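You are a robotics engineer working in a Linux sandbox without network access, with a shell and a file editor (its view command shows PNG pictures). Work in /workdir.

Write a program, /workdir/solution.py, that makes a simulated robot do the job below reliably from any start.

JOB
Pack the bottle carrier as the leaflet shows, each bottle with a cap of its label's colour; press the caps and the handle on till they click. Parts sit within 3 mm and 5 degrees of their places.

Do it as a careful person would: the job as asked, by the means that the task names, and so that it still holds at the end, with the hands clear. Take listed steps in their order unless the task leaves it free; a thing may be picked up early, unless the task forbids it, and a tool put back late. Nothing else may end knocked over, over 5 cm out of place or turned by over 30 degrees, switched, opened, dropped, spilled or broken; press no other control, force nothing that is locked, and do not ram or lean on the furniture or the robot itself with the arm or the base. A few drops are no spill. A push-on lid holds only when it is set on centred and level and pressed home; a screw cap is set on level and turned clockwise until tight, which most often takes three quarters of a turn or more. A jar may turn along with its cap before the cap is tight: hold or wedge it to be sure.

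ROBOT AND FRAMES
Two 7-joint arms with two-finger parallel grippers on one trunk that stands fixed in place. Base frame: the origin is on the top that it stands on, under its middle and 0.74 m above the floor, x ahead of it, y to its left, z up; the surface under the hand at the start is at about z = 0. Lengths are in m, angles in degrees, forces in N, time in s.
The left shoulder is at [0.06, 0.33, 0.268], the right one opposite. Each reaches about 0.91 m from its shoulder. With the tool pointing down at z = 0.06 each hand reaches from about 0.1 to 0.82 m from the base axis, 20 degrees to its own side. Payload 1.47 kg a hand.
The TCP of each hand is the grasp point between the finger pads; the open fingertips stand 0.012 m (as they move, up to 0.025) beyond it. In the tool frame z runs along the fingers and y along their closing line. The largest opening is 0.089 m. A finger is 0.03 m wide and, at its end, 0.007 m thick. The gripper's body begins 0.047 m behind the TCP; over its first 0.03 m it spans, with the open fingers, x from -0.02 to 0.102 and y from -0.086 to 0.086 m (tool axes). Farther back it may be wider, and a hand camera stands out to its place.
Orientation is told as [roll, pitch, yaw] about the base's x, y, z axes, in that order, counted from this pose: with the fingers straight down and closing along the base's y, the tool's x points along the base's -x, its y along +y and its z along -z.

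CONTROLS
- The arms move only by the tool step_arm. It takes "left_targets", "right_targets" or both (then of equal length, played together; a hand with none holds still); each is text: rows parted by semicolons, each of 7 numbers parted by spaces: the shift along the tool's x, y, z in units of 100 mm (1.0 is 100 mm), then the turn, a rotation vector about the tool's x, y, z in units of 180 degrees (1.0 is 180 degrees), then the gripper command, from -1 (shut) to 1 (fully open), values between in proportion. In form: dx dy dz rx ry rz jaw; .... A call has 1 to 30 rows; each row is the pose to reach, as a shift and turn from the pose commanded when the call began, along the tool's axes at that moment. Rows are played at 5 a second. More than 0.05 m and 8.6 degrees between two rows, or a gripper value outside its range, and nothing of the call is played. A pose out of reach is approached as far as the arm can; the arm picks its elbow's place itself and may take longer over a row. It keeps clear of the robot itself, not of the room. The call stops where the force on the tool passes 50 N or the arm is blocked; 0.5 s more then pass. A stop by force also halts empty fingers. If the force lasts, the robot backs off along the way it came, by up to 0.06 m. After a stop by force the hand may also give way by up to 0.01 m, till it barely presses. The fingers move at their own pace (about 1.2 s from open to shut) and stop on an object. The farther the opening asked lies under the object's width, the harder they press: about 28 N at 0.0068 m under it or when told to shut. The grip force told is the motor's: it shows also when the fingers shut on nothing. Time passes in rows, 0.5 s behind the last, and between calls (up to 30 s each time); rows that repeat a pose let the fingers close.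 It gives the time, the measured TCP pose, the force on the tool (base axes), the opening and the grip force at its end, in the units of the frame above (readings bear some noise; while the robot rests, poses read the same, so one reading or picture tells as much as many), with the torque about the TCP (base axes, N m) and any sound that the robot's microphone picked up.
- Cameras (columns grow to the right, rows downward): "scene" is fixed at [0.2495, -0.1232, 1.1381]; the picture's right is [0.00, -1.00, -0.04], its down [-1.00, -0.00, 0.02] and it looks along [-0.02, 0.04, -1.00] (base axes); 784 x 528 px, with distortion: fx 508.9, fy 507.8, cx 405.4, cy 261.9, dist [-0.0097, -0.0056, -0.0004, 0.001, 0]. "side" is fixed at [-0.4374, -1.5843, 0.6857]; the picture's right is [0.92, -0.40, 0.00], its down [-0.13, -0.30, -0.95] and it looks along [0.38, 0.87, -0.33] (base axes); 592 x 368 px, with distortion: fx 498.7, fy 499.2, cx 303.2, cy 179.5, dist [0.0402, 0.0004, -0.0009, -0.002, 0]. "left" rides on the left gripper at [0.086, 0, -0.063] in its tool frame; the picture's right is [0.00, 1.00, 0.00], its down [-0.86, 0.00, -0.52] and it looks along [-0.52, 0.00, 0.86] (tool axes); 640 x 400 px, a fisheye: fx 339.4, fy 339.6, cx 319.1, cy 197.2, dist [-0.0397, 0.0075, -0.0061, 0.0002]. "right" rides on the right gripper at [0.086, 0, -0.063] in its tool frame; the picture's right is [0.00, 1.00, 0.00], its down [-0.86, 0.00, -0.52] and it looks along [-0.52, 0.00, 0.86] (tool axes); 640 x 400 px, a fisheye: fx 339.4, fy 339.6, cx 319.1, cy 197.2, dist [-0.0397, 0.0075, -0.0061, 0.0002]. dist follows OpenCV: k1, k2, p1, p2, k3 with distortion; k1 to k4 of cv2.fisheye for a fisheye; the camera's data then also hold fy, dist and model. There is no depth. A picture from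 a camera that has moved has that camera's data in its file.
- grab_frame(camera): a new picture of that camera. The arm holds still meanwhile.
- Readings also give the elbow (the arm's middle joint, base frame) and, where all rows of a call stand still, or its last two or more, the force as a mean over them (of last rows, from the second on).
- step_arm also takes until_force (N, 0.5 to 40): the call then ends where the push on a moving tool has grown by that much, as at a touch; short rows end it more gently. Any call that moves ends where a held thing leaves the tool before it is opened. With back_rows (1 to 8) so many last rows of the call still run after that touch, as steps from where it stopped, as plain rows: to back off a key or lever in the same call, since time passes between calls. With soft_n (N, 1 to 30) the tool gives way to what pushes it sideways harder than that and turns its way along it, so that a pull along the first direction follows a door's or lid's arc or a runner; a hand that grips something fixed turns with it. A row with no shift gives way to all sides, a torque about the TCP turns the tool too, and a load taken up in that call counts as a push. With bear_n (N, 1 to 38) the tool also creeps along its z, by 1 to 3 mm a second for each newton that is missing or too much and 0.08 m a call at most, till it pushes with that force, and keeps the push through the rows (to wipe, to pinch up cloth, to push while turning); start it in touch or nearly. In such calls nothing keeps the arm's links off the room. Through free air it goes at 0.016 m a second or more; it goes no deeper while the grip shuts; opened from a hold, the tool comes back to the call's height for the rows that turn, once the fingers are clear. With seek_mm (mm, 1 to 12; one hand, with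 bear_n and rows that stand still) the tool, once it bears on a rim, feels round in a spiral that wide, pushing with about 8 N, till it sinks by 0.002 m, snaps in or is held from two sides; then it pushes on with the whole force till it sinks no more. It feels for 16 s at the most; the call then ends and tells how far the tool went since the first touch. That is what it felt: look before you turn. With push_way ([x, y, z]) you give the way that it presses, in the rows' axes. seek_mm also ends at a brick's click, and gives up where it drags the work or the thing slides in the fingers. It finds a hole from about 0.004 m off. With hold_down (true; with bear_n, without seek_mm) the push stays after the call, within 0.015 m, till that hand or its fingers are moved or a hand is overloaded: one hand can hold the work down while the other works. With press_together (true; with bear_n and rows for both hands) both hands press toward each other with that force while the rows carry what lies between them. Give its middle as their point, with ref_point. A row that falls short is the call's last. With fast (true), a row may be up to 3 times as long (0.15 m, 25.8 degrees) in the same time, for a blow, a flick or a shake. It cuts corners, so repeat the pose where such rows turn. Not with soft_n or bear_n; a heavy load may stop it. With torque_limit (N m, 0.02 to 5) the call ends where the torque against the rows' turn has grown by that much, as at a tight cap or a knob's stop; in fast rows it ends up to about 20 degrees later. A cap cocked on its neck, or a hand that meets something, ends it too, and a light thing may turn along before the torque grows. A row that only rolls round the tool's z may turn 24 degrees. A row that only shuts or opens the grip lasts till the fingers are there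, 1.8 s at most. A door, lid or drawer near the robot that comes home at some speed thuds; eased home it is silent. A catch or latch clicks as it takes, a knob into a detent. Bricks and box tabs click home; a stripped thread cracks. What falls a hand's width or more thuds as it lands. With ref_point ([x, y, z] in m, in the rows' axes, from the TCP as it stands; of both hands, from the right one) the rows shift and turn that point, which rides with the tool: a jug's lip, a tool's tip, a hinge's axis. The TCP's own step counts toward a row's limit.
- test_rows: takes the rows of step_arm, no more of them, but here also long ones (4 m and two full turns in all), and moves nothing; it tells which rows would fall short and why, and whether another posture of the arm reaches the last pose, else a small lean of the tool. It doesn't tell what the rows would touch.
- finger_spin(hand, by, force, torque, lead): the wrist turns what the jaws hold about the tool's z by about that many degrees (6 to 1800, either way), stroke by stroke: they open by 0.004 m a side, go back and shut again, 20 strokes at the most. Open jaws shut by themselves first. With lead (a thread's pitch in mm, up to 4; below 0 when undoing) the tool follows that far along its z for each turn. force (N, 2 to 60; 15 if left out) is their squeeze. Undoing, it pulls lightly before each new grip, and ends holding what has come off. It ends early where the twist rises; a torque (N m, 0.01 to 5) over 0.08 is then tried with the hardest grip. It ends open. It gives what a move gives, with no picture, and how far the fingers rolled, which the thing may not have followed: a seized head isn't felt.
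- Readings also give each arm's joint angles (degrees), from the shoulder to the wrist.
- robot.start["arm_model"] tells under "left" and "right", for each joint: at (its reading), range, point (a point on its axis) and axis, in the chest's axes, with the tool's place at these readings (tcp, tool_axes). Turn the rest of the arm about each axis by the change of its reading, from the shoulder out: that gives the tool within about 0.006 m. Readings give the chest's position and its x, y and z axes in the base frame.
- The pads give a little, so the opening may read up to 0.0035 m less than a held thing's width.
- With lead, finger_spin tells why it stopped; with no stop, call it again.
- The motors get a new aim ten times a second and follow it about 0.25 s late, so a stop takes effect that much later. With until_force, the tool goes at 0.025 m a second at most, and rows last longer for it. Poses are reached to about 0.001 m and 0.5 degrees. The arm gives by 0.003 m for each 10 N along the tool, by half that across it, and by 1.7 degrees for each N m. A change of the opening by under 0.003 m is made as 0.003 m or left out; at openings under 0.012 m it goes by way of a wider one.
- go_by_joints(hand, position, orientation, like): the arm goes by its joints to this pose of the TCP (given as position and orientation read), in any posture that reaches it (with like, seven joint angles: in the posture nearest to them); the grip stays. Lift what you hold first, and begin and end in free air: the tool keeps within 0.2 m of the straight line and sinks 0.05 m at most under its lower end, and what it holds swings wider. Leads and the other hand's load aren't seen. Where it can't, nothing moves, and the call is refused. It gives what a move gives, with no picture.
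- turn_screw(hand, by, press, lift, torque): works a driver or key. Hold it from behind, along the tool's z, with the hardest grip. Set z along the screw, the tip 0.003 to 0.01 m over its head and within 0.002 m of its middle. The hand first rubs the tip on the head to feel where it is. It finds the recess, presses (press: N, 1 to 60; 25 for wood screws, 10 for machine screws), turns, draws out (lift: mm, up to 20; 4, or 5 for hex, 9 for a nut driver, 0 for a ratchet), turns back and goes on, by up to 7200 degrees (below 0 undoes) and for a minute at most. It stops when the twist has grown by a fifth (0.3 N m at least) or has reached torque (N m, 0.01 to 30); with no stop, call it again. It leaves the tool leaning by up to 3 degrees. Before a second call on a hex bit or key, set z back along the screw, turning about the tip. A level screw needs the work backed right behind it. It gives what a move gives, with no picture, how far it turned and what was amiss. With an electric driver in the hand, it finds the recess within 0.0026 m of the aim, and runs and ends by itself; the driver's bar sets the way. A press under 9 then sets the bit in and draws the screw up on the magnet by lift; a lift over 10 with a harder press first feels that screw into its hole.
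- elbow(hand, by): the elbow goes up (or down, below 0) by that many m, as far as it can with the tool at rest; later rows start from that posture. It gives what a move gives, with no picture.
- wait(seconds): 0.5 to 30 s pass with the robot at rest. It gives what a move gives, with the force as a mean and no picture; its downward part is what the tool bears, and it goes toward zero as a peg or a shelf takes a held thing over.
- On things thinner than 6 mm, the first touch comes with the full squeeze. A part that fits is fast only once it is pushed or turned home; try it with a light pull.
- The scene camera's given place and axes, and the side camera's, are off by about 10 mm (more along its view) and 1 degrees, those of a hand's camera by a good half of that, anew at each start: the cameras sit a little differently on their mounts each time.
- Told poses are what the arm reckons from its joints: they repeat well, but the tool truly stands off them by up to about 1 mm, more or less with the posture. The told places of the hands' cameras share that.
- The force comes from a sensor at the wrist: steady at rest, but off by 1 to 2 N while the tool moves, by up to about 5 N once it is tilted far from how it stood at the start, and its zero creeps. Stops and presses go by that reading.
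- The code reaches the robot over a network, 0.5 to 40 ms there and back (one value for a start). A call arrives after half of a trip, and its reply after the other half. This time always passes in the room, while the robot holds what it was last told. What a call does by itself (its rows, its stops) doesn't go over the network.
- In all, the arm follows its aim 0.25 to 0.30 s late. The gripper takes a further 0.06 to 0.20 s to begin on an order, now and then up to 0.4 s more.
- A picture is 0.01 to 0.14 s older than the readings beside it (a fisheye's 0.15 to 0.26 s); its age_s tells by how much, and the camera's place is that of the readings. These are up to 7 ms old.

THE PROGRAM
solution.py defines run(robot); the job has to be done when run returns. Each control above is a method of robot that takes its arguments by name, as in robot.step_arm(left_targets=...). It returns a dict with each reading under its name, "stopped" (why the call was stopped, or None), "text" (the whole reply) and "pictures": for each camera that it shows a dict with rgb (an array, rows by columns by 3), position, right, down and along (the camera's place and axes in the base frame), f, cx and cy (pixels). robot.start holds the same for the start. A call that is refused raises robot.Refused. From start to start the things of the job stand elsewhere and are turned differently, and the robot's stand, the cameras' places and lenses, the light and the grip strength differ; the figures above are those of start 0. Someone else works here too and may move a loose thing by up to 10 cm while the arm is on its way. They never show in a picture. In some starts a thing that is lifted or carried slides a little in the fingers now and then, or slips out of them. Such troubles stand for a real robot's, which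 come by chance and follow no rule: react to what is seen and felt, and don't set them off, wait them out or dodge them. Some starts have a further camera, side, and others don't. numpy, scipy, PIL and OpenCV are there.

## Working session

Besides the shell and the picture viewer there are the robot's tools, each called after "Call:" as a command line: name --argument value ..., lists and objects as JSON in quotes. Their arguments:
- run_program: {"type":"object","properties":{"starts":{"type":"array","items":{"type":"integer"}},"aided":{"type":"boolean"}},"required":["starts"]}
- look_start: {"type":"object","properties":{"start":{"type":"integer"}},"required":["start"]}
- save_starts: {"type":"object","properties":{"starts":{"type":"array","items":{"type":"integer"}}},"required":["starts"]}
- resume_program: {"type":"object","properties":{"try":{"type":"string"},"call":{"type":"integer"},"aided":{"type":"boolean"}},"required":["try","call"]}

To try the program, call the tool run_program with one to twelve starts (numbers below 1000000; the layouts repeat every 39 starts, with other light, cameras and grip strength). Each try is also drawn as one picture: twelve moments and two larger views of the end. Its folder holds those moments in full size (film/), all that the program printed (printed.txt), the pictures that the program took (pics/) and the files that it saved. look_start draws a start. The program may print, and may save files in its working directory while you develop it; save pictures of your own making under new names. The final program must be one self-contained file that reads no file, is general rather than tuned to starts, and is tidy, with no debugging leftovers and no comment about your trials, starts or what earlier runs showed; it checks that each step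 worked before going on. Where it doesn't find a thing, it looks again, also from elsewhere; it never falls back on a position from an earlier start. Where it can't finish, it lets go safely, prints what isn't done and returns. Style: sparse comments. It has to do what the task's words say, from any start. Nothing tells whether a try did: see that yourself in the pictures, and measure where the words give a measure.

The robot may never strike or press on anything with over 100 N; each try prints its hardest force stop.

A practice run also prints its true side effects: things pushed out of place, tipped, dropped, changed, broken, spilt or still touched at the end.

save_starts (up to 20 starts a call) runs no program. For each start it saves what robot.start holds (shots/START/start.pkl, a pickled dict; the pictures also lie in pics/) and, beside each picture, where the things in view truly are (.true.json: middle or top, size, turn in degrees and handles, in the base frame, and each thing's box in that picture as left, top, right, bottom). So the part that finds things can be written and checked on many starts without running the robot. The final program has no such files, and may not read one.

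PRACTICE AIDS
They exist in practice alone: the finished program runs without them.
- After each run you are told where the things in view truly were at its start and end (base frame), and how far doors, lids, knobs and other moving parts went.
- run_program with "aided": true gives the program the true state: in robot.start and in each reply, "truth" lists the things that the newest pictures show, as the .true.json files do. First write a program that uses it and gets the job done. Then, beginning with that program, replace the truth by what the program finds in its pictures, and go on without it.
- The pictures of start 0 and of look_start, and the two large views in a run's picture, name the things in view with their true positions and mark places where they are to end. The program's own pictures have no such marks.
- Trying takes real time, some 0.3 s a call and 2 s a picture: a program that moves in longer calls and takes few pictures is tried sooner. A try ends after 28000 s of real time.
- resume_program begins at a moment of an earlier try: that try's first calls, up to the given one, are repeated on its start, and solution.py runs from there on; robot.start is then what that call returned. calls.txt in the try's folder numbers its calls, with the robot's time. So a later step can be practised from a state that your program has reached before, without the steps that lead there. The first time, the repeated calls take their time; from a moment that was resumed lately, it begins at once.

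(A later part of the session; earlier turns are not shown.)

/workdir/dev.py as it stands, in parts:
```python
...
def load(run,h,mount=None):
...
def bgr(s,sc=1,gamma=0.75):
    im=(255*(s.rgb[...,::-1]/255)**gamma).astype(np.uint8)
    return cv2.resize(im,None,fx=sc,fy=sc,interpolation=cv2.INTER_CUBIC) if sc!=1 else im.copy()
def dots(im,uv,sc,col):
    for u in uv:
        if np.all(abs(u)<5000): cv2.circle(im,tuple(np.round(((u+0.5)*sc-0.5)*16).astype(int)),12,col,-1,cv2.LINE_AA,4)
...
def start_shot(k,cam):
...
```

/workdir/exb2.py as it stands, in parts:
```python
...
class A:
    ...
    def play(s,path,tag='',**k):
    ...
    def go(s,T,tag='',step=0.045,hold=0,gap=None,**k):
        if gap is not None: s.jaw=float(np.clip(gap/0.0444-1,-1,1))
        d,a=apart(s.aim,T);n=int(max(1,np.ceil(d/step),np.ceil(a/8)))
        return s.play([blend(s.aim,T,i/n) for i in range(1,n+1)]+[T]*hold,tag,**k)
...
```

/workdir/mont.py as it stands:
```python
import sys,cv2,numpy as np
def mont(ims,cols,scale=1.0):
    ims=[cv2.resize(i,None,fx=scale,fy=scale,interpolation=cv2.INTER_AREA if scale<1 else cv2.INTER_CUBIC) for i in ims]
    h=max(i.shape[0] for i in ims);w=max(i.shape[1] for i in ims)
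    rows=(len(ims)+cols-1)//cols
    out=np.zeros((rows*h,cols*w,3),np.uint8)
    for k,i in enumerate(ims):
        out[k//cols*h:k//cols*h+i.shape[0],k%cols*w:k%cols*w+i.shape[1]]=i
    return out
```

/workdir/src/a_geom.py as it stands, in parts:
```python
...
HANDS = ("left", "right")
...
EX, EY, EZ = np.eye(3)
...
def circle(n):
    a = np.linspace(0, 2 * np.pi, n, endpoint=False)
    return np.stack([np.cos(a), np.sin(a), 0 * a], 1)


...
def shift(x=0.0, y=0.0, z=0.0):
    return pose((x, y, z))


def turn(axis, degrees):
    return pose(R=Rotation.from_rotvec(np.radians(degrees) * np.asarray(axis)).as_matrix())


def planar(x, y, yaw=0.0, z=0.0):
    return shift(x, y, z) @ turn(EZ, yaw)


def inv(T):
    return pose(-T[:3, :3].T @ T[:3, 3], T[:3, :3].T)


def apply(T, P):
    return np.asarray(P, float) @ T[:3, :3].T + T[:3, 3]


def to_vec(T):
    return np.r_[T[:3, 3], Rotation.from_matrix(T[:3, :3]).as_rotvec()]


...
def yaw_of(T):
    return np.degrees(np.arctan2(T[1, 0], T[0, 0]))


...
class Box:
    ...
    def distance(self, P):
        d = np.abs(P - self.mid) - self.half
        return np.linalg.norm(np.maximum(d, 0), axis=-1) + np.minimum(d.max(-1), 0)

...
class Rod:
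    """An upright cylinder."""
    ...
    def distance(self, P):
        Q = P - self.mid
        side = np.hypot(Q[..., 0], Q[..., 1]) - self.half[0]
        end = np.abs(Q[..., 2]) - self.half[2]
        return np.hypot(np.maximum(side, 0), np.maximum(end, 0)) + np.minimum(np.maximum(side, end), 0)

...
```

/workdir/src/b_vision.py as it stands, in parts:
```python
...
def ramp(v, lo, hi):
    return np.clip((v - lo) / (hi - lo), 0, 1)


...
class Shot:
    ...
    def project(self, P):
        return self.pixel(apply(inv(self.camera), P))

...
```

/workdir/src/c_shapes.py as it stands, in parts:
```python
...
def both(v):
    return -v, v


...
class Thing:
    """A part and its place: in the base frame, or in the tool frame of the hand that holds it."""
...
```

```bash
cd /workdir && python - <<'E'
from dev import *
import os
o=[]
ks=[k for k in range(39) if os.path.exists(f'shots/{k}/pics/000_side.png')];print(ks)
def mark(s,box,sc):
    im=bgr(s,sc)
    for z,col in((0,(0,0,255)),(0.05,(0,255,255)),(0.1,(0,255,0)),(0.15,(255,255,0)),(0.2,(255,0,255))):
        dots(im,s.project(0.06*circle(40)+z*EZ),sc,col)
    c=((s.project(np.array([0,0,0.1]))+0.5)*sc).astype(int)
    im=cv2.copyMakeBorder(im,box,box,box,box,0)
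    return im[c[1]:c[1]+2*box,c[0]:c[0]+2*box]
for k in ks[:8]: o.append(mark(start_shot(k,'side'),200,3))
for k in (15,17,26,38): o.append(mark(start_shot(k,'scene'),200,2.5))
cv2.imwrite('v/a.png',mont(o,4))
E
```

```text
[0, 1, 2, 3, 4, 5, 6, 7, 8, 9, 10, 11, 12, 13, 14, 15, 16, 17, 18, 19, 20, 21, 22, 23, 24, 25, 26, 27, 28, 29, 30, 31, 32, 33, 34, 35, 36, 37, 38]
```

View /workdir/v/a.png

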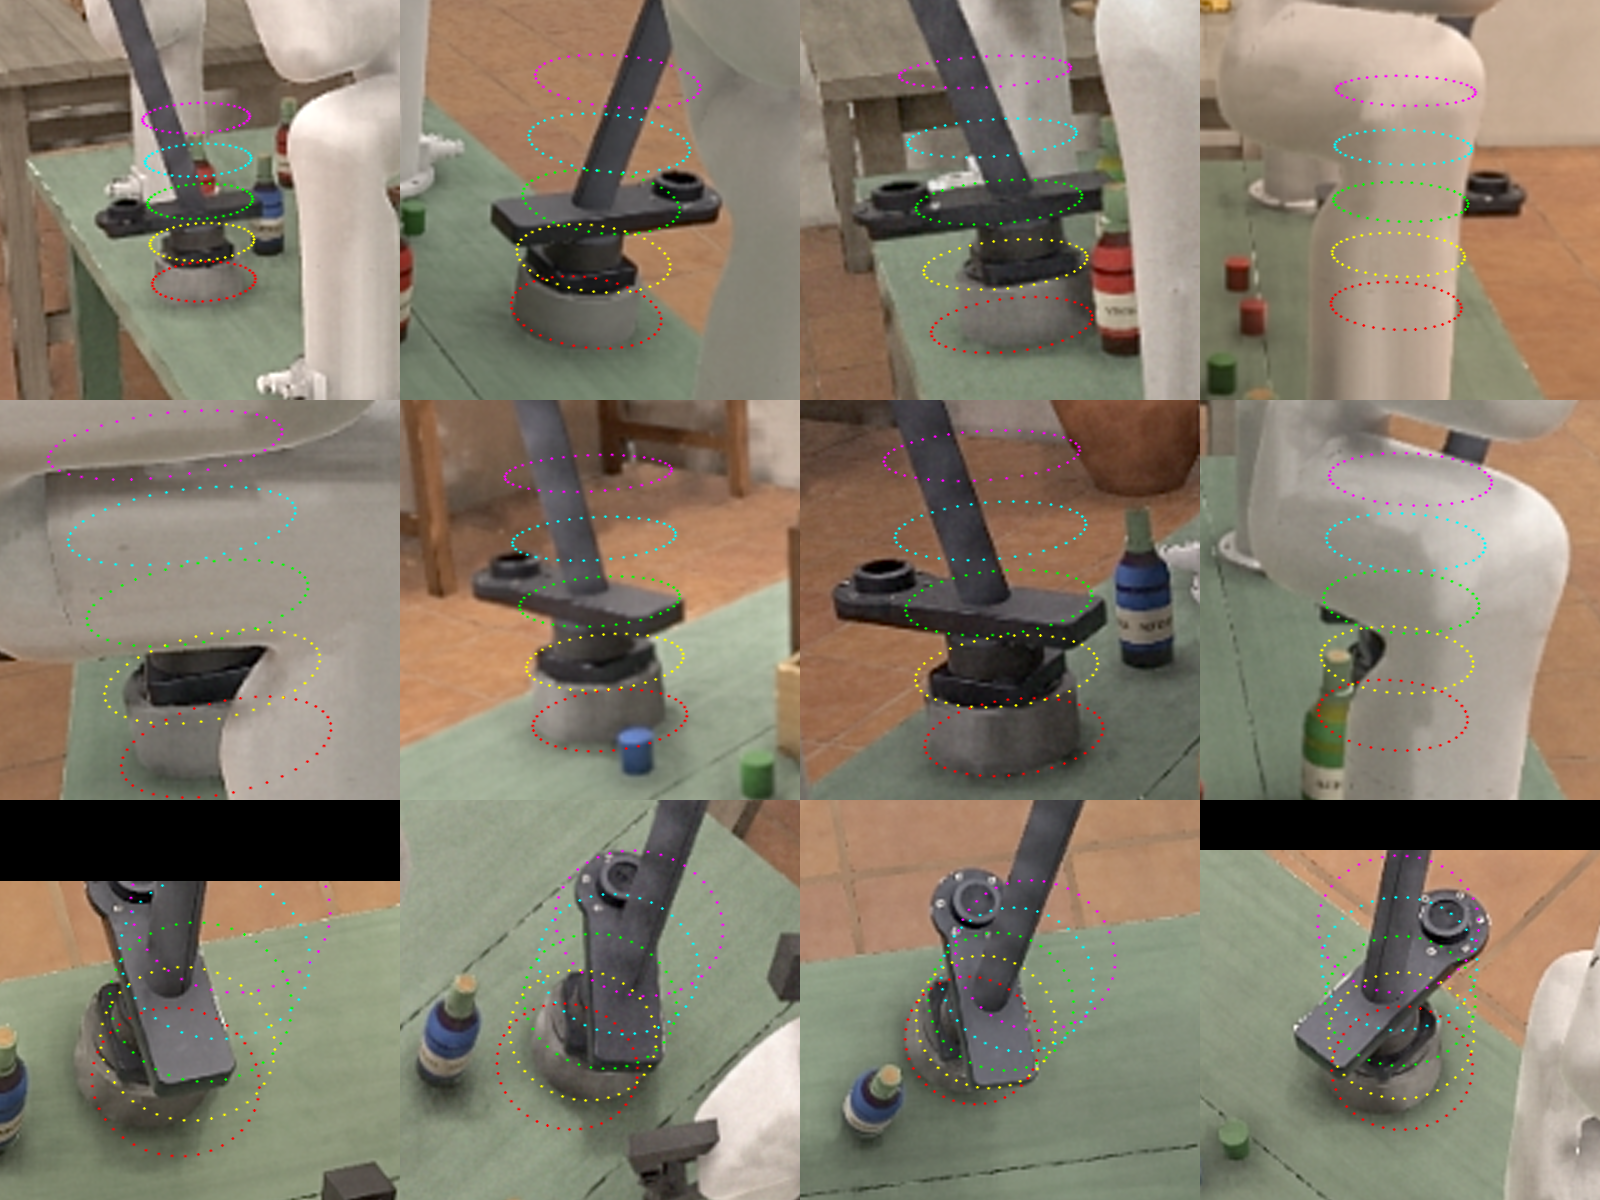

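```bash
cd /workdir && cat > src/f_reach.py <<'E'


# ---------------------------------------------------------------- room for the hands

FLIP = turn(EX, 180)
SHOULDER = {"left": np.array([0.06, 0.33]), "right": np.array([0.06, -0.33])}


def fixtures():
    """The robot's mast and the feet of its arms."""
    foot = [Rod(0.065, (0, 0.015), None), Rod(0.052, (0, 0.17), None), Rod(0.1, (0.17, 0.33), None),
            Box((-0.1, 0), both(0.03), (0, 0.05), None)]
    mast = [Rod(0.053, (0, 0.08), None), Box((-0.12, 0.072), both(0.031), (0.08, 0.1), None)]
    pole = Thing("pole", T=shift(z=0.1) @ turn(EY, -22), parts=[Rod(0.02, (0, 0.6), None)])
    return [Thing("mast", parts=mast), pole] + [Thing("foot", T=shift(*p), parts=foot) for p in SHOULDER.values()]


def hand_shape(gap):
    """The room that a hand takes, with its way up."""
    end, half = tip(gap) + 0.0024, gap / 2
    spans = [(both(0.015), (s * half, s * (half + wide)), end - back)
             for s in (-1, 1) for wide, back in ((0.007, 0), (0.0135, 0.012))]
    spans += [(both(0.012), both(half + 0.025), end - 0.036), (both(0.008), both(half + 0.05), end - 0.046),
              (both(0.025), both(0.05), -0.044), (both(0.038), both(0.05), -0.075),
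              ((-0.057, 0), both(0.017), -0.078), ((0.069, 0.108), both(0.018), -0.046),
              ((0, 0.1), both(0.018), -0.07), (both(0.06), both(0.06), -0.14)]
    return [Box(x, y, (z, -0.3), None) for x, y, z in spans]


def clearance(parts, T, cloud):
    P = apply(inv(T), cloud)
    P = P[(np.abs(P[:, :2]) < 0.15).all(1)]
    return min(p.distance(P).min() for p in parts) if len(P) else 1.0


def bearing(hand, T):
    """A tool pose as radius, azimuth and height about the shoulder, and the wrist's turn from its middle."""
    d = T[:2, 3] - SHOULDER[hand]
    azimuth = np.degrees(np.arctan2(d[1], d[0]))
    return np.array([np.hypot(*d), azimuth, T[2, 3], (yaw_of(T) - azimuth) % 360 - 180])


def at_bearing(hand, r, azimuth, z, wrist):
    return shift(*SHOULDER[hand]) @ turn(EZ, azimuth) @ planar(r, 0, wrist + 180, z) @ FLIP


def reach_at(z):
    return 0.07 + np.sqrt(max(0.642 ** 2 - (z - 0.021) ** 2, 0))


def strain(hand, T, z=0.0):
    """How awkward a pose is for an arm that also has to rise to z there: from 0, and infinite out of reach."""
    r, azimuth, _, wrist = bearing(hand, T)
    far = reach_at(max(z, T[2, 3]))
    if not 0.17 < r < far or abs(wrist) > 165 or abs(azimuth) > 140:
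        return np.inf
    return (0.5 * (wrist / 120) ** 2 + 4 * ramp(abs(wrist), 120, 165) + 2 * ramp(r, 0.3, 0.17)
            + 2 * ramp(r, far - 0.08, far) + ramp(abs(azimuth), 90, 140))
E
cat > t17.py <<'E'
from dev import *
LAY=pickle.load(open('lay.pkl','rb'));FX=fixtures()
def cloud(things): return np.concatenate([apply(t.T,t.cloud) for t in things])
def grips(t):
    if t.kind in HALF: return [(t.T@turn(EZ,a)@shift({'long':0.039,'short':0.025}[t.kind],0,0.072)@FLIP,0.022) for a in (0,180)]
    if t.kind=='handle': return [(t.T@turn(EZ,a)@shift(0,0,0.028)@FLIP,0.042) for a in (0,180)]
    return [(planar(*t.T[:2,3],a,0.118 if t.kind=='bottle' else 0.034)@FLIP,0.04) for a in range(0,360,15)]
for k,L in LAY.items():
    W=[Thing(*l) for l in L];C=[t for t in W if t.kind=='carrier'][0];Lf=[t for t in W if t.kind=='leaflet'][0];msg=[]
    rc={h:bearing(h,C.T)[0] for h in HANDS}
    behind=max(apply(inv(Lf.T@inv(LEAN)),t.T[:3,3])[1] for t in W)
    for kind in ('long','short','bottle','cap','handle'):
        batch=[t for t in W if t.kind==kind]
        for t in batch:
            P=cloud([o for o in W if o is not t]+FX);P=P[np.hypot(*(P[:,:2]-t.T[:2,3]).T)<0.25]
            opts=[(h,strain(h,T,0.3 if kind=='bottle' else 0.22),clearance(hand_shape(g),T,P)) for T,g in grips(t) for h in HANDS if np.isfinite(strain(h,T,0.2))]
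            good=[o for o in opts if o[2]>0.003 and o[1]<3 and 0.19<rc[o[0]]<0.62]
            if not good: msg.append(f"{t} {t.T[:2,3].round(2)}: "+str([(h,round(float(s),1),round(float(c*1e3))) for h,s,c in sorted(opts,key=lambda o:-min(o[2],0.01)+o[1]*0.001)[:3]]))
        W=[o for o in W if o.kind!=kind]
    print(k,'rc',{h:round(float(v),2) for h,v in rc.items()},'behind',round(behind,2),*['\n     '+m for m in msg])
E
OMP_NUM_THREADS=1 python t17.py
```

```text
0 rc {'left': 0.54, 'right': 0.33} behind 0.0 
     red bottle [0.06 0.21]: [('right', 0.0, -38), ('right', 0.3, -38), ('right', 0.3, -38)] 
     red bottle [0.23 0.32]: [('right', inf, 8), ('right', inf, -1), ('right', inf, -9)] 
     red cap [ 0.16 -0.37]: [] 
     blue cap [ 0.17 -0.26]: [('left', 0.1, -27), ('left', 0.2, -27), ('left', 0.5, -27)]
1 rc {'left': 0.51, 'right': 0.22} behind 0.0 
     green cap [ 0.07 -0.2 ]: [('left', 0.0, -27), ('left', 0.3, -27), ('left', 0.3, -27)]
2 rc {'left': 0.59, 'right': 0.19} behind -0.0 
     green cap [ 0.2  -0.37]: [] 
     handle [ 0.47 -0.18]: [('right', 0.2, 1), ('right', 0.4, 1), ('left', 1.4, 1)]
3 rc {'left': 0.34, 'right': 0.7} behind 0.0 
     blue bottle [0.14 0.46]: []
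4 rc {'left': 0.49, 'right': 0.34} behind 0.0 
     blue bottle [0.1  0.23]: [('right', 0.0, -48), ('right', 0.1, -48), ('right', 0.0, -48)] 
     blue bottle [0.21 0.36]: [] 
     green cap [ 0.2  -0.34]: [('left', inf, -16), ('left', inf, -23), ('left', inf, -27)] 
     blue cap [ 0.15 -0.2 ]: [('left', 0.1, 0), ('left', 0.1, -2), ('left', 0.1, -7)]
5 rc {'left': 0.31, 'right': 0.44} behind 0.0 
     blue bottle [0.12 0.2 ]: [('right', 0.0, -18), ('right', 0.1, -18), ('right', 0.0, -19)] 
     blue cap [ 0.13 -0.2 ]: [('left', 0.0, -15), ('left', 0.1, -15), ('left', 1.2, -15)] 
     blue cap [ 0.09 -0.05]: [('right', 0.4, 1), ('right', 0.4, 0), ('right', 0.3, 0)]
6 rc {'left': 0.4, 'right': 0.36} behind 0.05
7 rc {'left': 0.35, 'right': 0.5} behind 0.0 
     green bottle [0.2  0.39]: [] 
     blue bottle [0.15 0.46]: []
8 rc {'left': 0.36, 'right': 0.46} behind 0.0 
     red bottle [0.18 0.26]: [('right', 0.9, -23), ('right', 1.1, -23), ('right', 1.3, -23)] 
     red bottle [0.23 0.34]: [] 
     red cap [0.08 0.03]: [('left', 0.3, -17), ('right', 0.3, -17), ('right', 0.3, -17)] 
     blue cap [ 0.11 -0.2 ]: [('left', 0.0, -21), ('left', 0.2, -21), ('left', 0.4, -21)]
9 rc {'left': 0.31, 'right': 0.39} behind 0.0 
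     green bottle [0.21 0.29]: [('right', 2.0, -5), ('right', 1.7, -6), ('right', 1.7, -10)] 
     red cap [ 0.17 -0.32]: [('left', 1.6, -47), ('left', 1.8, -47), ('left', 1.9, -47)]
10 rc {'left': 0.64, 'right': 0.58} behind 0.0 
     long divider [0.76 0.13]: [('left', inf, 12)] 
     short divider [0.72 0.06]: [] 
     short divider [0.74 0.1 ]: [] 
     green cap [0.84 0.21]: [] 
     red cap [0.7 0. ]: [] 
     red cap [ 0.79 -0.17]: [] 
     blue cap [ 0.72 -0.06]: [] 
     blue cap [ 0.73 -0.15]: []
11 rc {'left': 0.3, 'right': 0.53} behind 0.0 
     green bottle [0.16 0.42]: [] 
     red cap [ 0.09 -0.02]: [('left', 0.3, -10), ('right', 0.3, -10), ('right', 0.2, -12)]
12 rc {'left': 0.15, 'right': 0.64} behind 0.0 
     long divider [0.36 0.01]: [('left', 0.0, 13), ('right', 0.2, 13), ('right', 0.5, 13)] 
     short divider [ 0.29 -0.02]: [('left', 0.0, 13), ('right', 0.1, 13), ('right', 0.7, 13)] 
     short divider [ 0.32 -0.  ]: [('left', 0.0, 13), ('right', 0.2, 13), ('right', 0.5, 13)] 
     green bottle [0.3  0.46]: [('left', 0.4, 11), ('left', 0.4, 37), ('left', 0.4, 42)] 
     green bottle [0.22 0.73]: [('left', 0.0, 71), ('left', 0.0, 89), ('left', 0.0, 85)] 
     red bottle [0.24 0.56]: [('left', 0.1, 42), ('left', 0.1, 43), ('left', 0.1, 41)] 
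     red bottle [0.09 0.45]: [] 
     blue bottle [0.13 0.57]: [('left', 0.7, 36), ('left', 0.7, 41), ('left', 0.7, 36)] 
     blue bottle [0.37 0.24]: [('left', 0.0, 87), ('left', 0.0, 89), ('left', 0.0, 86)] 
     green cap [0.42 0.16]: [('left', 0.0, 69), ('left', 0.0, 64), ('left', 0.0, 55)] 
     green cap [0.07 0.06]: [('left', 0.6, 4), ('left', 0.5, 3), ('right', 3.6, 4)] 
     red cap [0.15 0.14]: [('right', 0.0, 13), ('right', 0.0, 12), ('right', 0.0, 8)] 
     red cap [0.3  0.12]: [('right', 0.0, 40), ('left', 0.0, 17), ('right', 0.0, 52)] 
     blue cap [ 0.43 -0.13]: [('right', 0.0, 84), ('left', 0.0, 92), ('left', 0.0, 72)] 
     blue cap [0.43 0.02]: [('right', 0.0, 81), ('left', 0.0, 72), ('left', 0.0, 68)] 
     handle [0.43 0.39]: [('left', 0.3, 12), ('left', 0.3, 12)]
13 rc {'left': 0.49, 'right': 0.31} behind 0.0 
     blue bottle [0.16 0.32]: [('right', inf, -55), ('right', inf, -54), ('right', inf, -55)] 
     red cap [ 0.09 -0.19]: [('left', 0.0, -18), ('left', 0.2, -18), ('left', 0.4, -18)]
14 rc {'left': 0.48, 'right': 0.31} behind 0.0 
     green cap [ 0.19 -0.33]: [('left', 1.9, -33), ('left', 2.1, -33), ('left', 2.2, -33)] 
     red cap [ 0.2  -0.25]: [('left', 0.2, -3), ('left', 0.0, -6), ('left', 0.0, -8)] 
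     blue cap [ 0.14 -0.23]: [('left', 0.0, -30), ('left', 0.1, -30), ('left', 0.1, -31)]
15 rc {'left': 0.63, 'right': 0.25} behind 0.0 
     green bottle [ 0.14 -0.2 ]: [('left', 0.1, -8), ('left', 0.1, -8), ('left', 1.4, -8)] 
     red cap [ 0.15 -0.27]: [('left', 0.1, -48), ('left', 0.3, -48), ('left', 0.5, -48)]
16 rc {'left': 0.24, 'right': 0.63} behind 0.0 
     blue bottle [0.19 0.29]: [('right', 1.7, -28), ('right', 1.9, -28), ('right', 2.0, -28)] 
     red cap [0.07 0.18]: [('right', 0.0, -5), ('right', 0.3, -6), ('right', 0.3, -6)] 
     handle [-0.01  1.05]: []
17 rc {'left': 0.8, 'right': 0.31} behind 0.0 
     green bottle [ 0.17 -0.34]: [('left', inf, -48), ('left', inf, -49), ('left', inf, -50)] 
     red bottle [ 0.1  -0.22]: [('left', 0.0, -45), ('left', 0.2, -45), ('left', 0.4, -45)] 
     green cap [ 0.74 -0.57]: []
18 rc {'left': 0.49, 'right': 0.38} behind 0.02 
     blue bottle [0.17 0.23]: [('right', 0.1, -7), ('right', 0.0, -8), ('right', 3.1, -8)] 
     green cap [ 0.18 -0.44]: [] 
     red cap [ 0.19 -0.39]: [] 
     handle [ 0.19 -0.14]: [('left', 0.0, 2), ('right', 1.1, 2), ('right', 3.3, 2)]
19 rc {'left': 0.37, 'right': 0.45} behind 0.05 
     blue bottle [0.09 0.22]: [('right', 0.0, -47), ('right', 0.2, -47), ('right', 0.4, -47)] 
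     red cap [ 0.33 -0.09]: [('right', 0.3, -2), ('right', 0.2, -3), ('right', 0.1, -3)]
20 rc {'left': 0.53, 'right': 0.21} behind 0.0 
     green cap [ 0.18 -0.34]: [('left', inf, -38), ('left', inf, -41), ('left', inf, -42)] 
     blue cap [ 0.14 -0.41]: []
21 rc {'left': 0.49, 'right': 0.32} behind 0.03
22 rc {'left': 0.56, 'right': 0.25} behind -0.0 
     blue bottle [ 0.08 -0.19]: [('left', 0.0, -16), ('left', 0.3, -16), ('left', 0.3, -16)] 
     green cap [ 0.14 -0.42]: [] 
     blue cap [ 0.2  -0.36]: [] 
     handle [ 0.39 -0.16]: [('left', 0.0, 2), ('right', 0.2, 2), ('right', 0.4, 2)]
23 rc {'left': 0.35, 'right': 0.53} behind 0.0 
     blue cap [0.17 0.29]: [('right', 0.6, -42), ('right', 0.9, -42), ('right', 0.9, -42)]
24 rc {'left': 0.35, 'right': 0.47} behind 0.0 
     green bottle [0.18 0.29]: [('right', 1.6, -34), ('right', 1.8, -34), ('right', 1.9, -34)] 
     red cap [ 0.14 -0.25]: [('left', 0.0, -50), ('left', 0.1, -50), ('left', 0.0, -51)]
25 rc {'left': 0.38, 'right': 0.42} behind -0.0 
     blue bottle [0.06 0.22]: [('right', 0.0, -53), ('right', 0.3, -53), ('right', 0.3, -53)] 
     green cap [ 0.11 -0.19]: [('left', 0.0, -14), ('left', 0.2, -14), ('left', 0.4, -14)] 
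     blue cap [ 0.17 -0.34]: [('left', 1.9, -52), ('left', 2.2, -52), ('left', 2.3, -52)]
26 rc {'left': 0.65, 'right': 0.19} behind 0.0 
     long divider [ 0.43 -0.63]: [('right', 0.2, 13), ('right', 0.4, 13)] 
     short divider [ 0.36 -0.6 ]: [('right', 0.2, 13), ('right', 0.4, 13)] 
     short divider [ 0.39 -0.62]: [('right', 0.2, 13), ('right', 0.4, 13)] 
     green bottle [ 0.14 -0.22]: [('left', 0.1, -22), ('left', 0.1, -22), ('left', 0.0, -23)] 
     green bottle [ 0.26 -0.08]: [('left', 0.0, 39), ('right', 0.0, 30), ('right', 0.0, 23)] 
     red bottle [0.2  0.01]: [('right', 0.0, 50), ('left', 0.0, 71), ('left', 0.0, 66)] 
     red bottle [ 0.06 -0.21]: [('left', 0.0, -36), ('left', 0.3, -36), ('left', 0.3, -36)] 
     blue bottle [ 0.42 -0.22]: [('right', 0.0, 91), ('right', 0.0, 81), ('right', 0.0, 94)] 
     blue bottle [ 0.06 -0.1 ]: [('left', 0.0, 38), ('left', 0.0, 35), ('left', 0.0, 18)] 
     green cap [ 0.24 -0.63]: [('right', 0.0, 54), ('right', 0.0, 54), ('right', 0.0, 57)] 
     green cap [ 0.26 -0.44]: [('right', 1.6, -3), ('right', 1.1, -4), ('right', 1.1, -4)] 
     red cap [ 0.39 -0.45]: [('right', 0.0, 33), ('right', 0.0, 13), ('right', 0.0, 48)] 
     red cap [ 0.19 -0.48]: [('right', 1.7, 12), ('right', 1.7, 18), ('right', 1.8, 26)] 
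     blue cap [ 0.08 -0.55]: [('right', 1.3, 13), ('right', 1.3, 14), ('right', 1.3, 30)] 
     blue cap [ 0.16 -0.53]: [('right', 1.3, 12), ('right', 1.3, 18), ('right', 1.3, 13)] 
     handle [ 0.46 -0.02]: [('right', 0.0, 59), ('left', 0.1, 59), ('left', 2.1, 59)]
27 rc {'left': 0.4, 'right': 0.4} behind 0.0 
     red bottle [0.17 0.25]: [('right', 0.6, -23), ('right', 0.7, -23), ('right', 1.0, -23)] 
     green cap [ 0.18 -0.34]: [('left', 1.9, -36), ('left', 2.1, -36), ('left', 2.3, -36)] 
     handle [0.3  0.16]: [('right', 0.1, 1), ('left', 0.1, 1), ('right', 1.0, 1)]
28 rc {'left': 0.37, 'right': 0.5} behind 0.0 
     red bottle [0.16 0.27]: [('right', 1.0, -39), ('right', 1.2, -39), ('right', 1.4, -39)] 
     green cap [ 0.08 -0.03]: [('right', 0.3, -18), ('left', 0.3, -18), ('left', 0.3, -18)] 
     red cap [0.16 0.21]: [('right', 0.1, 0), ('right', 0.1, -3), ('right', 0.1, -7)]
29 rc {'left': 0.44, 'right': 0.37} behind 0.0 
     green bottle [0.14 0.23]: [('right', 0.0, -33), ('right', 0.1, -33), ('right', 0.0, -33)] 
     red cap [ 0.17 -0.27]: [('left', 0.3, -39), ('left', 0.5, -39), ('left', 0.7, -39)] 
     red cap [ 0.21 -0.33]: [('left', inf, -7), ('left', inf, -13), ('left', inf, -19)]
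30 rc {'left': 0.4, 'right': 0.34} behind 0.0 
     blue bottle [0.19 0.35]: []
31 rc {'left': 0.33, 'right': 0.49} behind 0.0 
     green bottle [0.14 0.2 ]: [('right', 0.1, -5), ('right', 0.1, -5), ('right', 1.3, -5)] 
     red bottle [0.19 0.31]: [('right', inf, -32), ('right', inf, -37), ('right', inf, -38)] 
     red cap [ 0.11 -0.21]: [('left', 0.0, -30), ('left', 0.2, -30), ('left', 0.4, -30)] 
     blue cap [ 0.27 -0.04]: [('left', 0.0, -4), ('right', 0.0, -4), ('left', 0.0, -4)]
32 rc {'left': 0.38, 'right': 0.48} behind 0.0 
     green cap [ 0.09 -0.2 ]: [('left', 0.0, -24), ('left', 0.2, -24), ('left', 0.4, -24)]
33 rc {'left': 0.35, 'right': 0.75} behind -0.0
34 rc {'left': 0.41, 'right': 0.37} behind 0.0 
     blue bottle [0.2  0.25]: [('right', 0.9, -4), ('right', 0.7, -7), ('right', 0.7, -9)] 
     green cap [ 0.17 -0.26]: [('left', 0.0, -29), ('left', 0.2, -29), ('left', 0.4, -29)] 
     red cap [ 0.21 -0.36]: []
35 rc {'left': 0.3, 'right': 0.46} behind 0.01 
     red bottle [0.2  0.35]: [] 
     blue cap [ 0.1 -0. ]: [('left', 0.3, 1), ('right', 0.3, 1), ('right', 0.2, -7)]
36 rc {'left': 0.49, 'right': 0.33} behind 0.0 
     blue bottle [0.15 0.26]: [('right', 0.8, -46), ('right', 1.0, -46), ('right', 1.3, -46)] 
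     red cap [ 0.25 -0.24]: [('left', 0.4, 1), ('left', 0.1, 0), ('right', 1.4, 1)] 
     red cap [ 0.2  -0.38]: []
37 rc {'left': 0.32, 'right': 0.46} behind 0.11 
     green bottle [0.17 0.37]: [] 
     blue bottle [0.11 0.44]: [] 
     blue bottle [0.11 0.21]: [('right', 0.0, -34), ('right', 0.2, -34), ('right', 0.4, -34)] 
     blue cap [0.41 0.08]: [('right', 0.0, -5), ('left', 0.1, -5), ('left', 0.0, -5)]
38 rc {'left': 0.23, 'right': 0.65} behind 0.0 
     green bottle [0.07 0.5 ]: [('left', 2.2, 2), ('left', 2.4, 2), ('left', 2.2, 2)]
```

```bash
cd /workdir && cat > ex9.py <<'E'
import time
def rows_for(a,path):
    return '; '.join(' '.join('%.5f'%x for x in [*v[:3]*10,*v[3:]/np.pi,-0.1]) for v in [to_vec(inv(a.aim)@T) for T in path])
def run(robot):
    a=A(robot,'left');b=A(robot,'right')
    b.go(at_bearing('right',0.35,-60,0.35,0),'park')
    h='left';a.go(at_bearing(h,0.35,-20,0.3,0),'l',gap=0.04);print(A.last['left_joint angles'],A.last['left_elbow'])
    first=True
    for z in (0.034,0.118):
      for r in (0.17,0.14,0.11):
        for wrist in (0,45,90,135,160,-90,-135):
          res=[]
          for pitch in (0,20,-20,40,-40):
            G=at_bearing(h,r,0,z,wrist)@turn(EY,pitch)
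            lean=(G[:3,2]@EX)
            if lean>0.1: continue
            b0=bearing(h,a.aim);b1=np.array([0.3,0,0.27,wrist])
            path=[at_bearing(h,*(b0+(b1-b0)*s))@turn(EY,pitch*s) for s in np.linspace(0,1,5)[1:]]
            top=shift(z=0.24-z)@G
            path+=[top,shift(z=0.1)@G,shift(z=0.05)@G,G]
            t=time.time();rp=robot.test_rows(left_targets=rows_for(a,path))
            if first: print(rp);first=False
            print(z,r,wrist,pitch,'|',rp['text'][:420].replace('\n',' '))
E
cat src/a_geom.py src/b_vision.py src/c_shapes.py src/f_reach.py exb2.py ex9.py > solution.py
```

```text
(no output)
```

Call:
run_program --starts '[13]'

```text
start 13: the program ran to its end; ended at 9 s after 152 calls; force stops 0; side effects: none; picture: runs/015_start13/film.png
truly, at the start (base frame, m): wooden bottle carrier middle [0.279, -0.111, 0.089], turned -97.0 degrees; long divider middle [0.456, -0.262, 0.038], turned -83.0 degrees; short divider middle [0.377, -0.272, 0.038], turned -83.0 degrees; short divider middle [0.416, -0.267, 0.038], turned -83.0 degrees; oil bottle middle [0.402, 0.033, 0.063], turned 147.0 degrees; oil bottle middle [0.365, 0.121, 0.063], turned -161.0 degrees; vinegar bottle middle [0.262, 0.224, 0.063], turned -3.0 degrees; vinegar bottle middle [0.267, 0.151, 0.063], turned -83.0 degrees; must bottle middle [0.165, 0.319, 0.063], turned -21.0 degrees; must bottle middle [0.236, 0.382, 0.063], turned -105.0 degrees; green bottle cap middle [0.196, 0.029, 0.014], turned -19.0 degrees; green bottle cap middle [0.225, 0.096, 0.014], turned -103.0 degrees; red bottle cap middle [0.088, -0.191, 0.014], turned -109.0 degrees; red bottle cap middle [0.242, -0.277, 0.014], turned -89.0 degrees; blue bottle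 cap middle [0.217, -0.44, 0.014], turned 51.0 degrees; blue bottle cap middle [0.159, -0.189, 0.014], turned 106.0 degrees
truly, at the end (base frame, m): wooden bottle carrier middle [0.279, -0.111, 0.089], turned -97.0 degrees; long divider middle [0.456, -0.262, 0.038], turned -83.0 degrees; short divider middle [0.377, -0.272, 0.038], turned -83.0 degrees; short divider middle [0.416, -0.267, 0.038], turned -83.0 degrees; oil bottle middle [0.402, 0.033, 0.063], turned 147.0 degrees; oil bottle middle [0.365, 0.121, 0.063], turned -161.0 degrees; vinegar bottle middle [0.262, 0.224, 0.063], turned -3.0 degrees; vinegar bottle middle [0.267, 0.151, 0.063], turned -83.0 degrees; must bottle middle [0.165, 0.319, 0.063], turned -21.0 degrees; must bottle middle [0.236, 0.382, 0.063], turned -105.0 degrees; green bottle cap middle [0.196, 0.029, 0.014], turned -19.0 degrees; green bottle cap middle [0.225, 0.096, 0.014], turned -103.0 degrees; red bottle cap middle [0.088, -0.191, 0.014], turned -109.0 degrees; red bottle cap middle [0.242, -0.277, 0.014], turned -89.0 degrees; blue bottle cap middle [0.217, -0.44, 0.014], turned 51.0 degrees; blue bottle cap middle [0.159, -0.189, 0.014], turned 106.0 degrees
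10.0] degrees about the base axes)
0.118 0.11 160 0 | left hand would fall short: row 4, 5, 6, 7, 8 (row 4: the arm would meet the robot's body; short by 0.011 m and 116.0 degrees; no clear posture reaches the last pose from here; it does with the tool turned by [-6.0, 14.0, 0.0] degrees about the base axes)
0.118 0.11 160 -20 | left hand would fall short: row 4, 5, 6, 7, 8 (row 4: joint 2, 7 at its end (1 is at the shoulder); short by 0.012 m and 118.0 degrees; another posture of the arm reaches the last pose)
0.118 0.11 160 -40 | left hand would fall short: row 4, 5, 6, 7, 8 (row 4: joint 2, 7 at its end (1 is at the shoulder); short by 0.013 m and 121.0 degrees; another posture of the arm reaches the last pose)
0.118 0.11 -90 0 | left hand would fall short: row 4, 5, 6, 7, 8 (row 4: the arm would meet the robot's body; short by 0.01 m and 5.0 degrees; no clear posture reaches the last pose from here)
0.118 0.11 -90 20 | left hand would fall short: row 4, 5, 6, 7, 8 (row 4: the arm would meet the robot's body; short by 0.01 m and 6.0 degrees; no clear posture reaches the last pose from here)
0.118 0.11 -90 -20 | left hand would fall short: row 4, 5, 6, 7, 8 (row 4: joint 2, 7 at its end (1 is at the shoulder); short by 0.032 m and 19.0 degrees; no clear posture reaches the last pose from here)
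0.118 0.11 -90 40 | left hand would fall short: row 4, 5, 6, 7, 8 (row 4: the arm would meet the robot's body; short by 0.01 m and 6.0 degrees; no clear posture reaches the last pose from here)
0.118 0.11 -90 -40 | left hand would fall short: row 3, 4, 5, 6, 7, 8 (row 3: joint 2, 7 at its end (1 is at the shoulder); short by 0.017 m and 11.0 degrees; no clear posture reaches the last pose from here)
0.118 0.11 -135 0 | left hand would fall short: row 3, 4, 5, 6, 7, 8 (row 3: the arm would meet the robot's body; short by 0.021 m and 18.0 degrees; no clear posture reaches the last pose from here; it does with the tool turned by [11.0, 11.0, 0.0] degrees about the base axes)
0.118 0.11 -135 -20 | left hand would fall short: row 3, 4, 5, 6, 7, 8 (row 3: joint 2, 7 at its end (1 is at the shoulder); short by 0.027 m and 25.0 degrees; another posture of the arm reaches the last pose)
0.118 0.11 -135 -40 | left hand would fall short: row 2, 3, 4, 5, 6, 7, 8 (row 2: joint 2, 7 at its end (1 is at the shoulder); short by 0.005 m and 4.0 degrees; no clear posture reaches the last pose from here; it does with the tool turned by [11.0, -11.0, 0.0] degrees about the base axes)
```

```bash
cd /workdir; head -c 7000 runs/015*/printed.txt
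```

```text
1 park t 3.4 p [0.2347, -0.632, 0.3502] [0.0, 0.2, -59.7] F [0.1, -0.2, 0.3] M [0.03, 0.02, -0.01] gap 0.0887 0.1 |  []
2 l t 4.7 p [0.3885, 0.2105, 0.2994] [-0.1, -0.1, -19.8] F [-0.5, 0.2, -0.3] M [-0.02, -0.07, 0.0] gap 0.0395 0.1 |  []
[48.7, -27.9, -23.1, 129.3, -10.8, 76.8, -169.4] [0.0129, 0.4139, 0.5499]
{'stopped': None, 'text': "left hand would fall short: row 6, 7, 8 (row 6: the arm would meet the robot's body; short by 0.091 m and 0.0 degrees; no clear posture reaches the last pose from here; it does with the tool turned by [-11.0, 11.0, 0.0] degrees about the base axes)", 'left hand would fall short': "row 6, 7, 8 (row 6: the arm would meet the robot's body; short by 0.091 m and 0.0 degrees; no clear posture reaches the last pose from here; it does with the tool turned by [-11.0, 11.0, 0.0] degrees about the base axes)", 'pictures': {}}
0.034 0.17 0 0 | left hand would fall short: row 6, 7, 8 (row 6: the arm would meet the robot's body; short by 0.091 m and 0.0 degrees; no clear posture reaches the last pose from here; it does with the tool turned by [-11.0, 11.0, 0.0] degrees about the base axes)
0.034 0.17 0 20 | every row is in reach
0.034 0.17 0 40 | every row is in reach
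0.034 0.17 45 0 | left hand would fall short: row 8 (row 8: joint 2, 4 at its end (1 is at the shoulder); short by 0.011 m and 0.0 degrees; another posture of the arm reaches the last pose)
0.034 0.17 45 20 | every row is in reach
0.034 0.17 45 40 | every row is in reach
0.034 0.17 90 0 | left hand would fall short: row 8 (row 8: joint 2, 4 at its end (1 is at the shoulder); short by 0.011 m and 0.0 degrees; another posture of the arm reaches the last pose)
0.034 0.17 90 20 | every row is in reach
0.034 0.17 90 -20 | every row is in reach
0.034 0.17 90 40 | every row is in reach
0.034 0.17 90 -40 | every row is in reach
0.034 0.17 135 0 | left hand would fall short: row 8 (row 8: joint 2, 4 at its end (1 is at the shoulder); short by 0.011 m and 0.0 degrees; another posture of the arm reaches the last pose)
0.034 0.17 135 -20 | every row is in reach
0.034 0.17 135 -40 | every row is in reach
0.034 0.17 160 0 | left hand would fall short: row 4, 5, 6, 7, 8 (row 4: the arm would meet the robot's body; short by 0.011 m and 116.0 degrees; another posture of the arm reaches the last pose)
0.034 0.17 160 -20 | left hand would fall short: row 4, 5, 6, 7, 8 (row 4: joint 2, 7 at its end (1 is at the shoulder); short by 0.012 m and 118.0 degrees; another posture of the arm reaches the last pose)
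0.034 0.17 160 -40 | left hand would fall short: row 4, 5, 6, 7, 8 (row 4: joint 2, 7 at its end (1 is at the shoulder); short by 0.013 m and 121.0 degrees; another posture of the arm reaches the last pose)
0.034 0.17 -90 0 | left hand would fall short: row 4, 5, 6, 7, 8 (row 4: the arm would meet the robot's body; short by 0.01 m and 5.0 degrees; another posture of the arm reaches the last pose)
0.034 0.17 -90 20 | left hand would fall short: row 4, 7, 8 (row 4: the arm would meet the robot's body; short by 0.01 m and 6.0 degrees; another posture of the arm reaches the last pose)
0.034 0.17 -90 -20 | left hand would fall short: row 4, 5, 6, 7, 8 (row 4: joint 2, 7 at its end (1 is at the shoulder); short by 0.032 m and 19.0 degrees; another posture of the arm reaches the last pose)
0.034 0.17 -90 40 | left hand would fall short: row 4 (row 4: the arm would meet the robot's body; short by 0.01 m and 6.0 degrees; another posture of the arm reaches the last pose)
0.034 0.17 -90 -40 | left hand would fall short: row 3, 4, 5, 6, 7, 8 (row 3: joint 2, 7 at its end (1 is at the shoulder); short by 0.017 m and 11.0 degrees; another posture of the arm reaches the last pose)
0.034 0.17 -135 0 | left hand would fall short: row 3, 4, 5, 6, 7, 8 (row 3: the arm would meet the robot's body; short by 0.021 m and 18.0 degrees; another posture of the arm reaches the last pose)
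0.034 0.17 -135 -20 | left hand would fall short: row 3, 4, 5, 6, 7, 8 (row 3: joint 2, 7 at its end (1 is at the shoulder); short by 0.027 m and 25.0 degrees; another posture of the arm reaches the last pose)
0.034 0.17 -135 -40 | left hand would fall short: row 2, 3, 4, 5, 6, 7, 8 (row 2: joint 2, 7 at its end (1 is at the shoulder); short by 0.005 m and 4.0 degrees; another posture of the arm reaches the last pose)
0.034 0.14 0 0 | left hand would fall short: row 5, 6, 7, 8 (row 5: the arm would meet the robot's body; short by 0.017 m and 0.0 degrees; no clear posture reaches the last pose from here; it does with the tool turned by [-21.0, 21.0, 0.0] degrees about the base axes)
0.034 0.14 0 20 | left hand would fall short: row 6, 7, 8 (row 6: the arm would meet the robot's body; short by 0.065 m and 0.0 degrees; no clear posture reaches the last pose from here; it does with the tool turned by [-10.0, 11.0, 4.0] degrees about the base axes)
0.034 0.14 0 40 | every row is in reach
0.034 0.14 45 0 | left hand would fall short: row 7, 8 (row 7: joint 2, 4 at its end (1 is at the shoulder); short by 0.016 m and 0.0 degrees; another posture of the arm reaches the last pose)
0.034 0.14 45 20 | every row is in reach
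0.034 0.14 45 40 | every row is in reach
0.034 0.14 90 0 | left hand would fall short: row 6, 7, 8 (row 6: the arm would meet the robot's body; short by 0.106 m and 0.0 degrees; no clear posture reaches the last pose from here; it does with the tool turned by [0.0, 15.0, 0.0] degrees about the base axes)
0.034 0.14 90 20 | left hand would fall short: row 7, 8 (row 7: the arm would meet the robot's body; short by 0.04 m and 0.0 degrees; no clear posture reaches the last pose from here; it does with the tool turned by [-11.0, 10.0, -4.0] degrees about the base axes)
0.034 0.14 90 -20 | left hand would fall short: row 7, 8 (row 7: the arm would meet the robot's body; short by 0.037 m and 0.0 degrees; no clear posture reaches the last pose from here; it does with the tool turned by [0.0, 14.0, 5.0] degrees about the base axes)
0.034 0.14 90 40 | left hand would fall short: row 8 (row 8: the arm would meet the robot's body; short by 0.029 m and 0.0 degrees; no clear posture reaches the last pose from here; it does with the tool turned by [-11.0, 8.0, -7.0] degrees about the base axes)
0.034 0.14 90 -40 | left hand would fall short: row 8 (row 8: the arm would meet the robot's body; short by 0.029 m and 0.0 degrees; no clear posture reaches the last pose from here; it does with the tool turned by [-11.0, 8.0, 7.0] degrees about the base axes)
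0.034 0.14 135 0 | left hand would fall short: row 7, 8 (row 7: joint 2, 4 at its end (1 is at the shoulder); short by 0.016 m and 0.0 degrees; another posture of the arm reaches the last pose)
0.034 0.14 135 -20 | every row is in reach
0.034 0.14 135 -40 | every row is in reach
0.034 0.14 160 0 | left hand would fall short: row 4, 5, 6, 7, 8 (row 4: the arm would meet the robot's body; short by 0.011 m and 116.0 degrees; another posture of the arm reaches the last pose)
0.034 0.14 160 -20 | left hand wo
```

```bash
cd /workdir && python - <<'E'
p='src/f_reach.py';s=open(p).read()
s=s.replace("(yaw_of(T) - azimuth) % 360 - 180]","(yaw_of(T) - azimuth + 180) % 360 - 180]").replace("planar(r, 0, wrist + 180, z)","planar(r, 0, wrist, z)")
open(p,'w').write(s)
E
cat > ex9.py <<'E'
import re
def rows_for(a,path):
    return '; '.join(' '.join('%.5f'%x for x in [*v[:3]*10,*v[3:]/np.pi,-0.1]) for v in [to_vec(inv(a.aim)@T) for T in path])
def code(t):
    if 'every row' in t: return 'ok'
    m=re.search(r'\(row (\d+): (.*?); short by ([\d.]+) m and ([\d.]+)',t)
    why=m.group(2);why='body' if 'body' in why else 'J'+''.join(re.findall(r'\d',why.split('(')[0])) if 'joint' in why else why[:12]
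    return f"{m.group(1)}:{why}:{round(float(m.group(3))*1e3)}"+'*'*('another posture' in t)
def run(robot):
    a=A(robot,'left');b=A(robot,'right')
    b0=bearing('right',b.aim);print(b0,A.last['right_joint angles']);b.play([at_bearing('right',*(b0+(np.array([0.35,-60,0.35,np.sign(b0[3])*90])-b0)*s)) for s in np.linspace(0,1,25)[1:]],'park')
    h='left';b0=bearing(h,a.aim);print(b0,A.last['left_joint angles']);a.jaw=-0.1
    a.play([at_bearing(h,*(b0+(np.array([0.35,0,0.3,0])-b0)*s)) for s in np.linspace(0,1,29)[1:]],'l');print(A.last['left_joint angles'],A.last['left_elbow'])
    def probe(r,z,wrist,pitch,top=0.24):
        G=at_bearing(h,r,0,z,wrist)@turn(EY,pitch)
        b0=bearing(h,a.aim);b1=np.array([np.clip(r,0.3,0.55),0,0.27,wrist])
        path=[at_bearing(h,*(b0+(b1-b0)*s))@turn(EY,pitch*s) for s in (0.5,1)]
        path+=[shift(z=top-z)@G,shift(z=0.08)@G,shift(z=0.04)@G,G]
        return code(robot.test_rows(left_targets=rows_for(a,path))['text'])
    print('lean of pitch 20 at wrist 0',(at_bearing(h,0.3,0,0,0)@turn(EY,20))[:3,2])
    for z in (0.034,0.118):
      for r in (0.2,0.17,0.145,0.125,0.105):
        for wrist in (0,40,-40,80):
          print(z,r,wrist,[(p,probe(r,z,wrist,p)) for p in (0,-10,-20,-30,-45)])
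    for z,top in ((0.034,0.15),(0.118,0.33)):
      for r in (0.66,0.7,0.74,0.78,0.82):
          print(z,r,[(p,probe(r,z,0,p,top)) for p in (0,15,30,45)],[(p,probe(r,z,130,p,top)) for p in (-15,-30)])
E
cat src/a_geom.py src/b_vision.py src/c_shapes.py src/f_reach.py exb2.py ex9.py > solution.py
```

```text
(no output)
```

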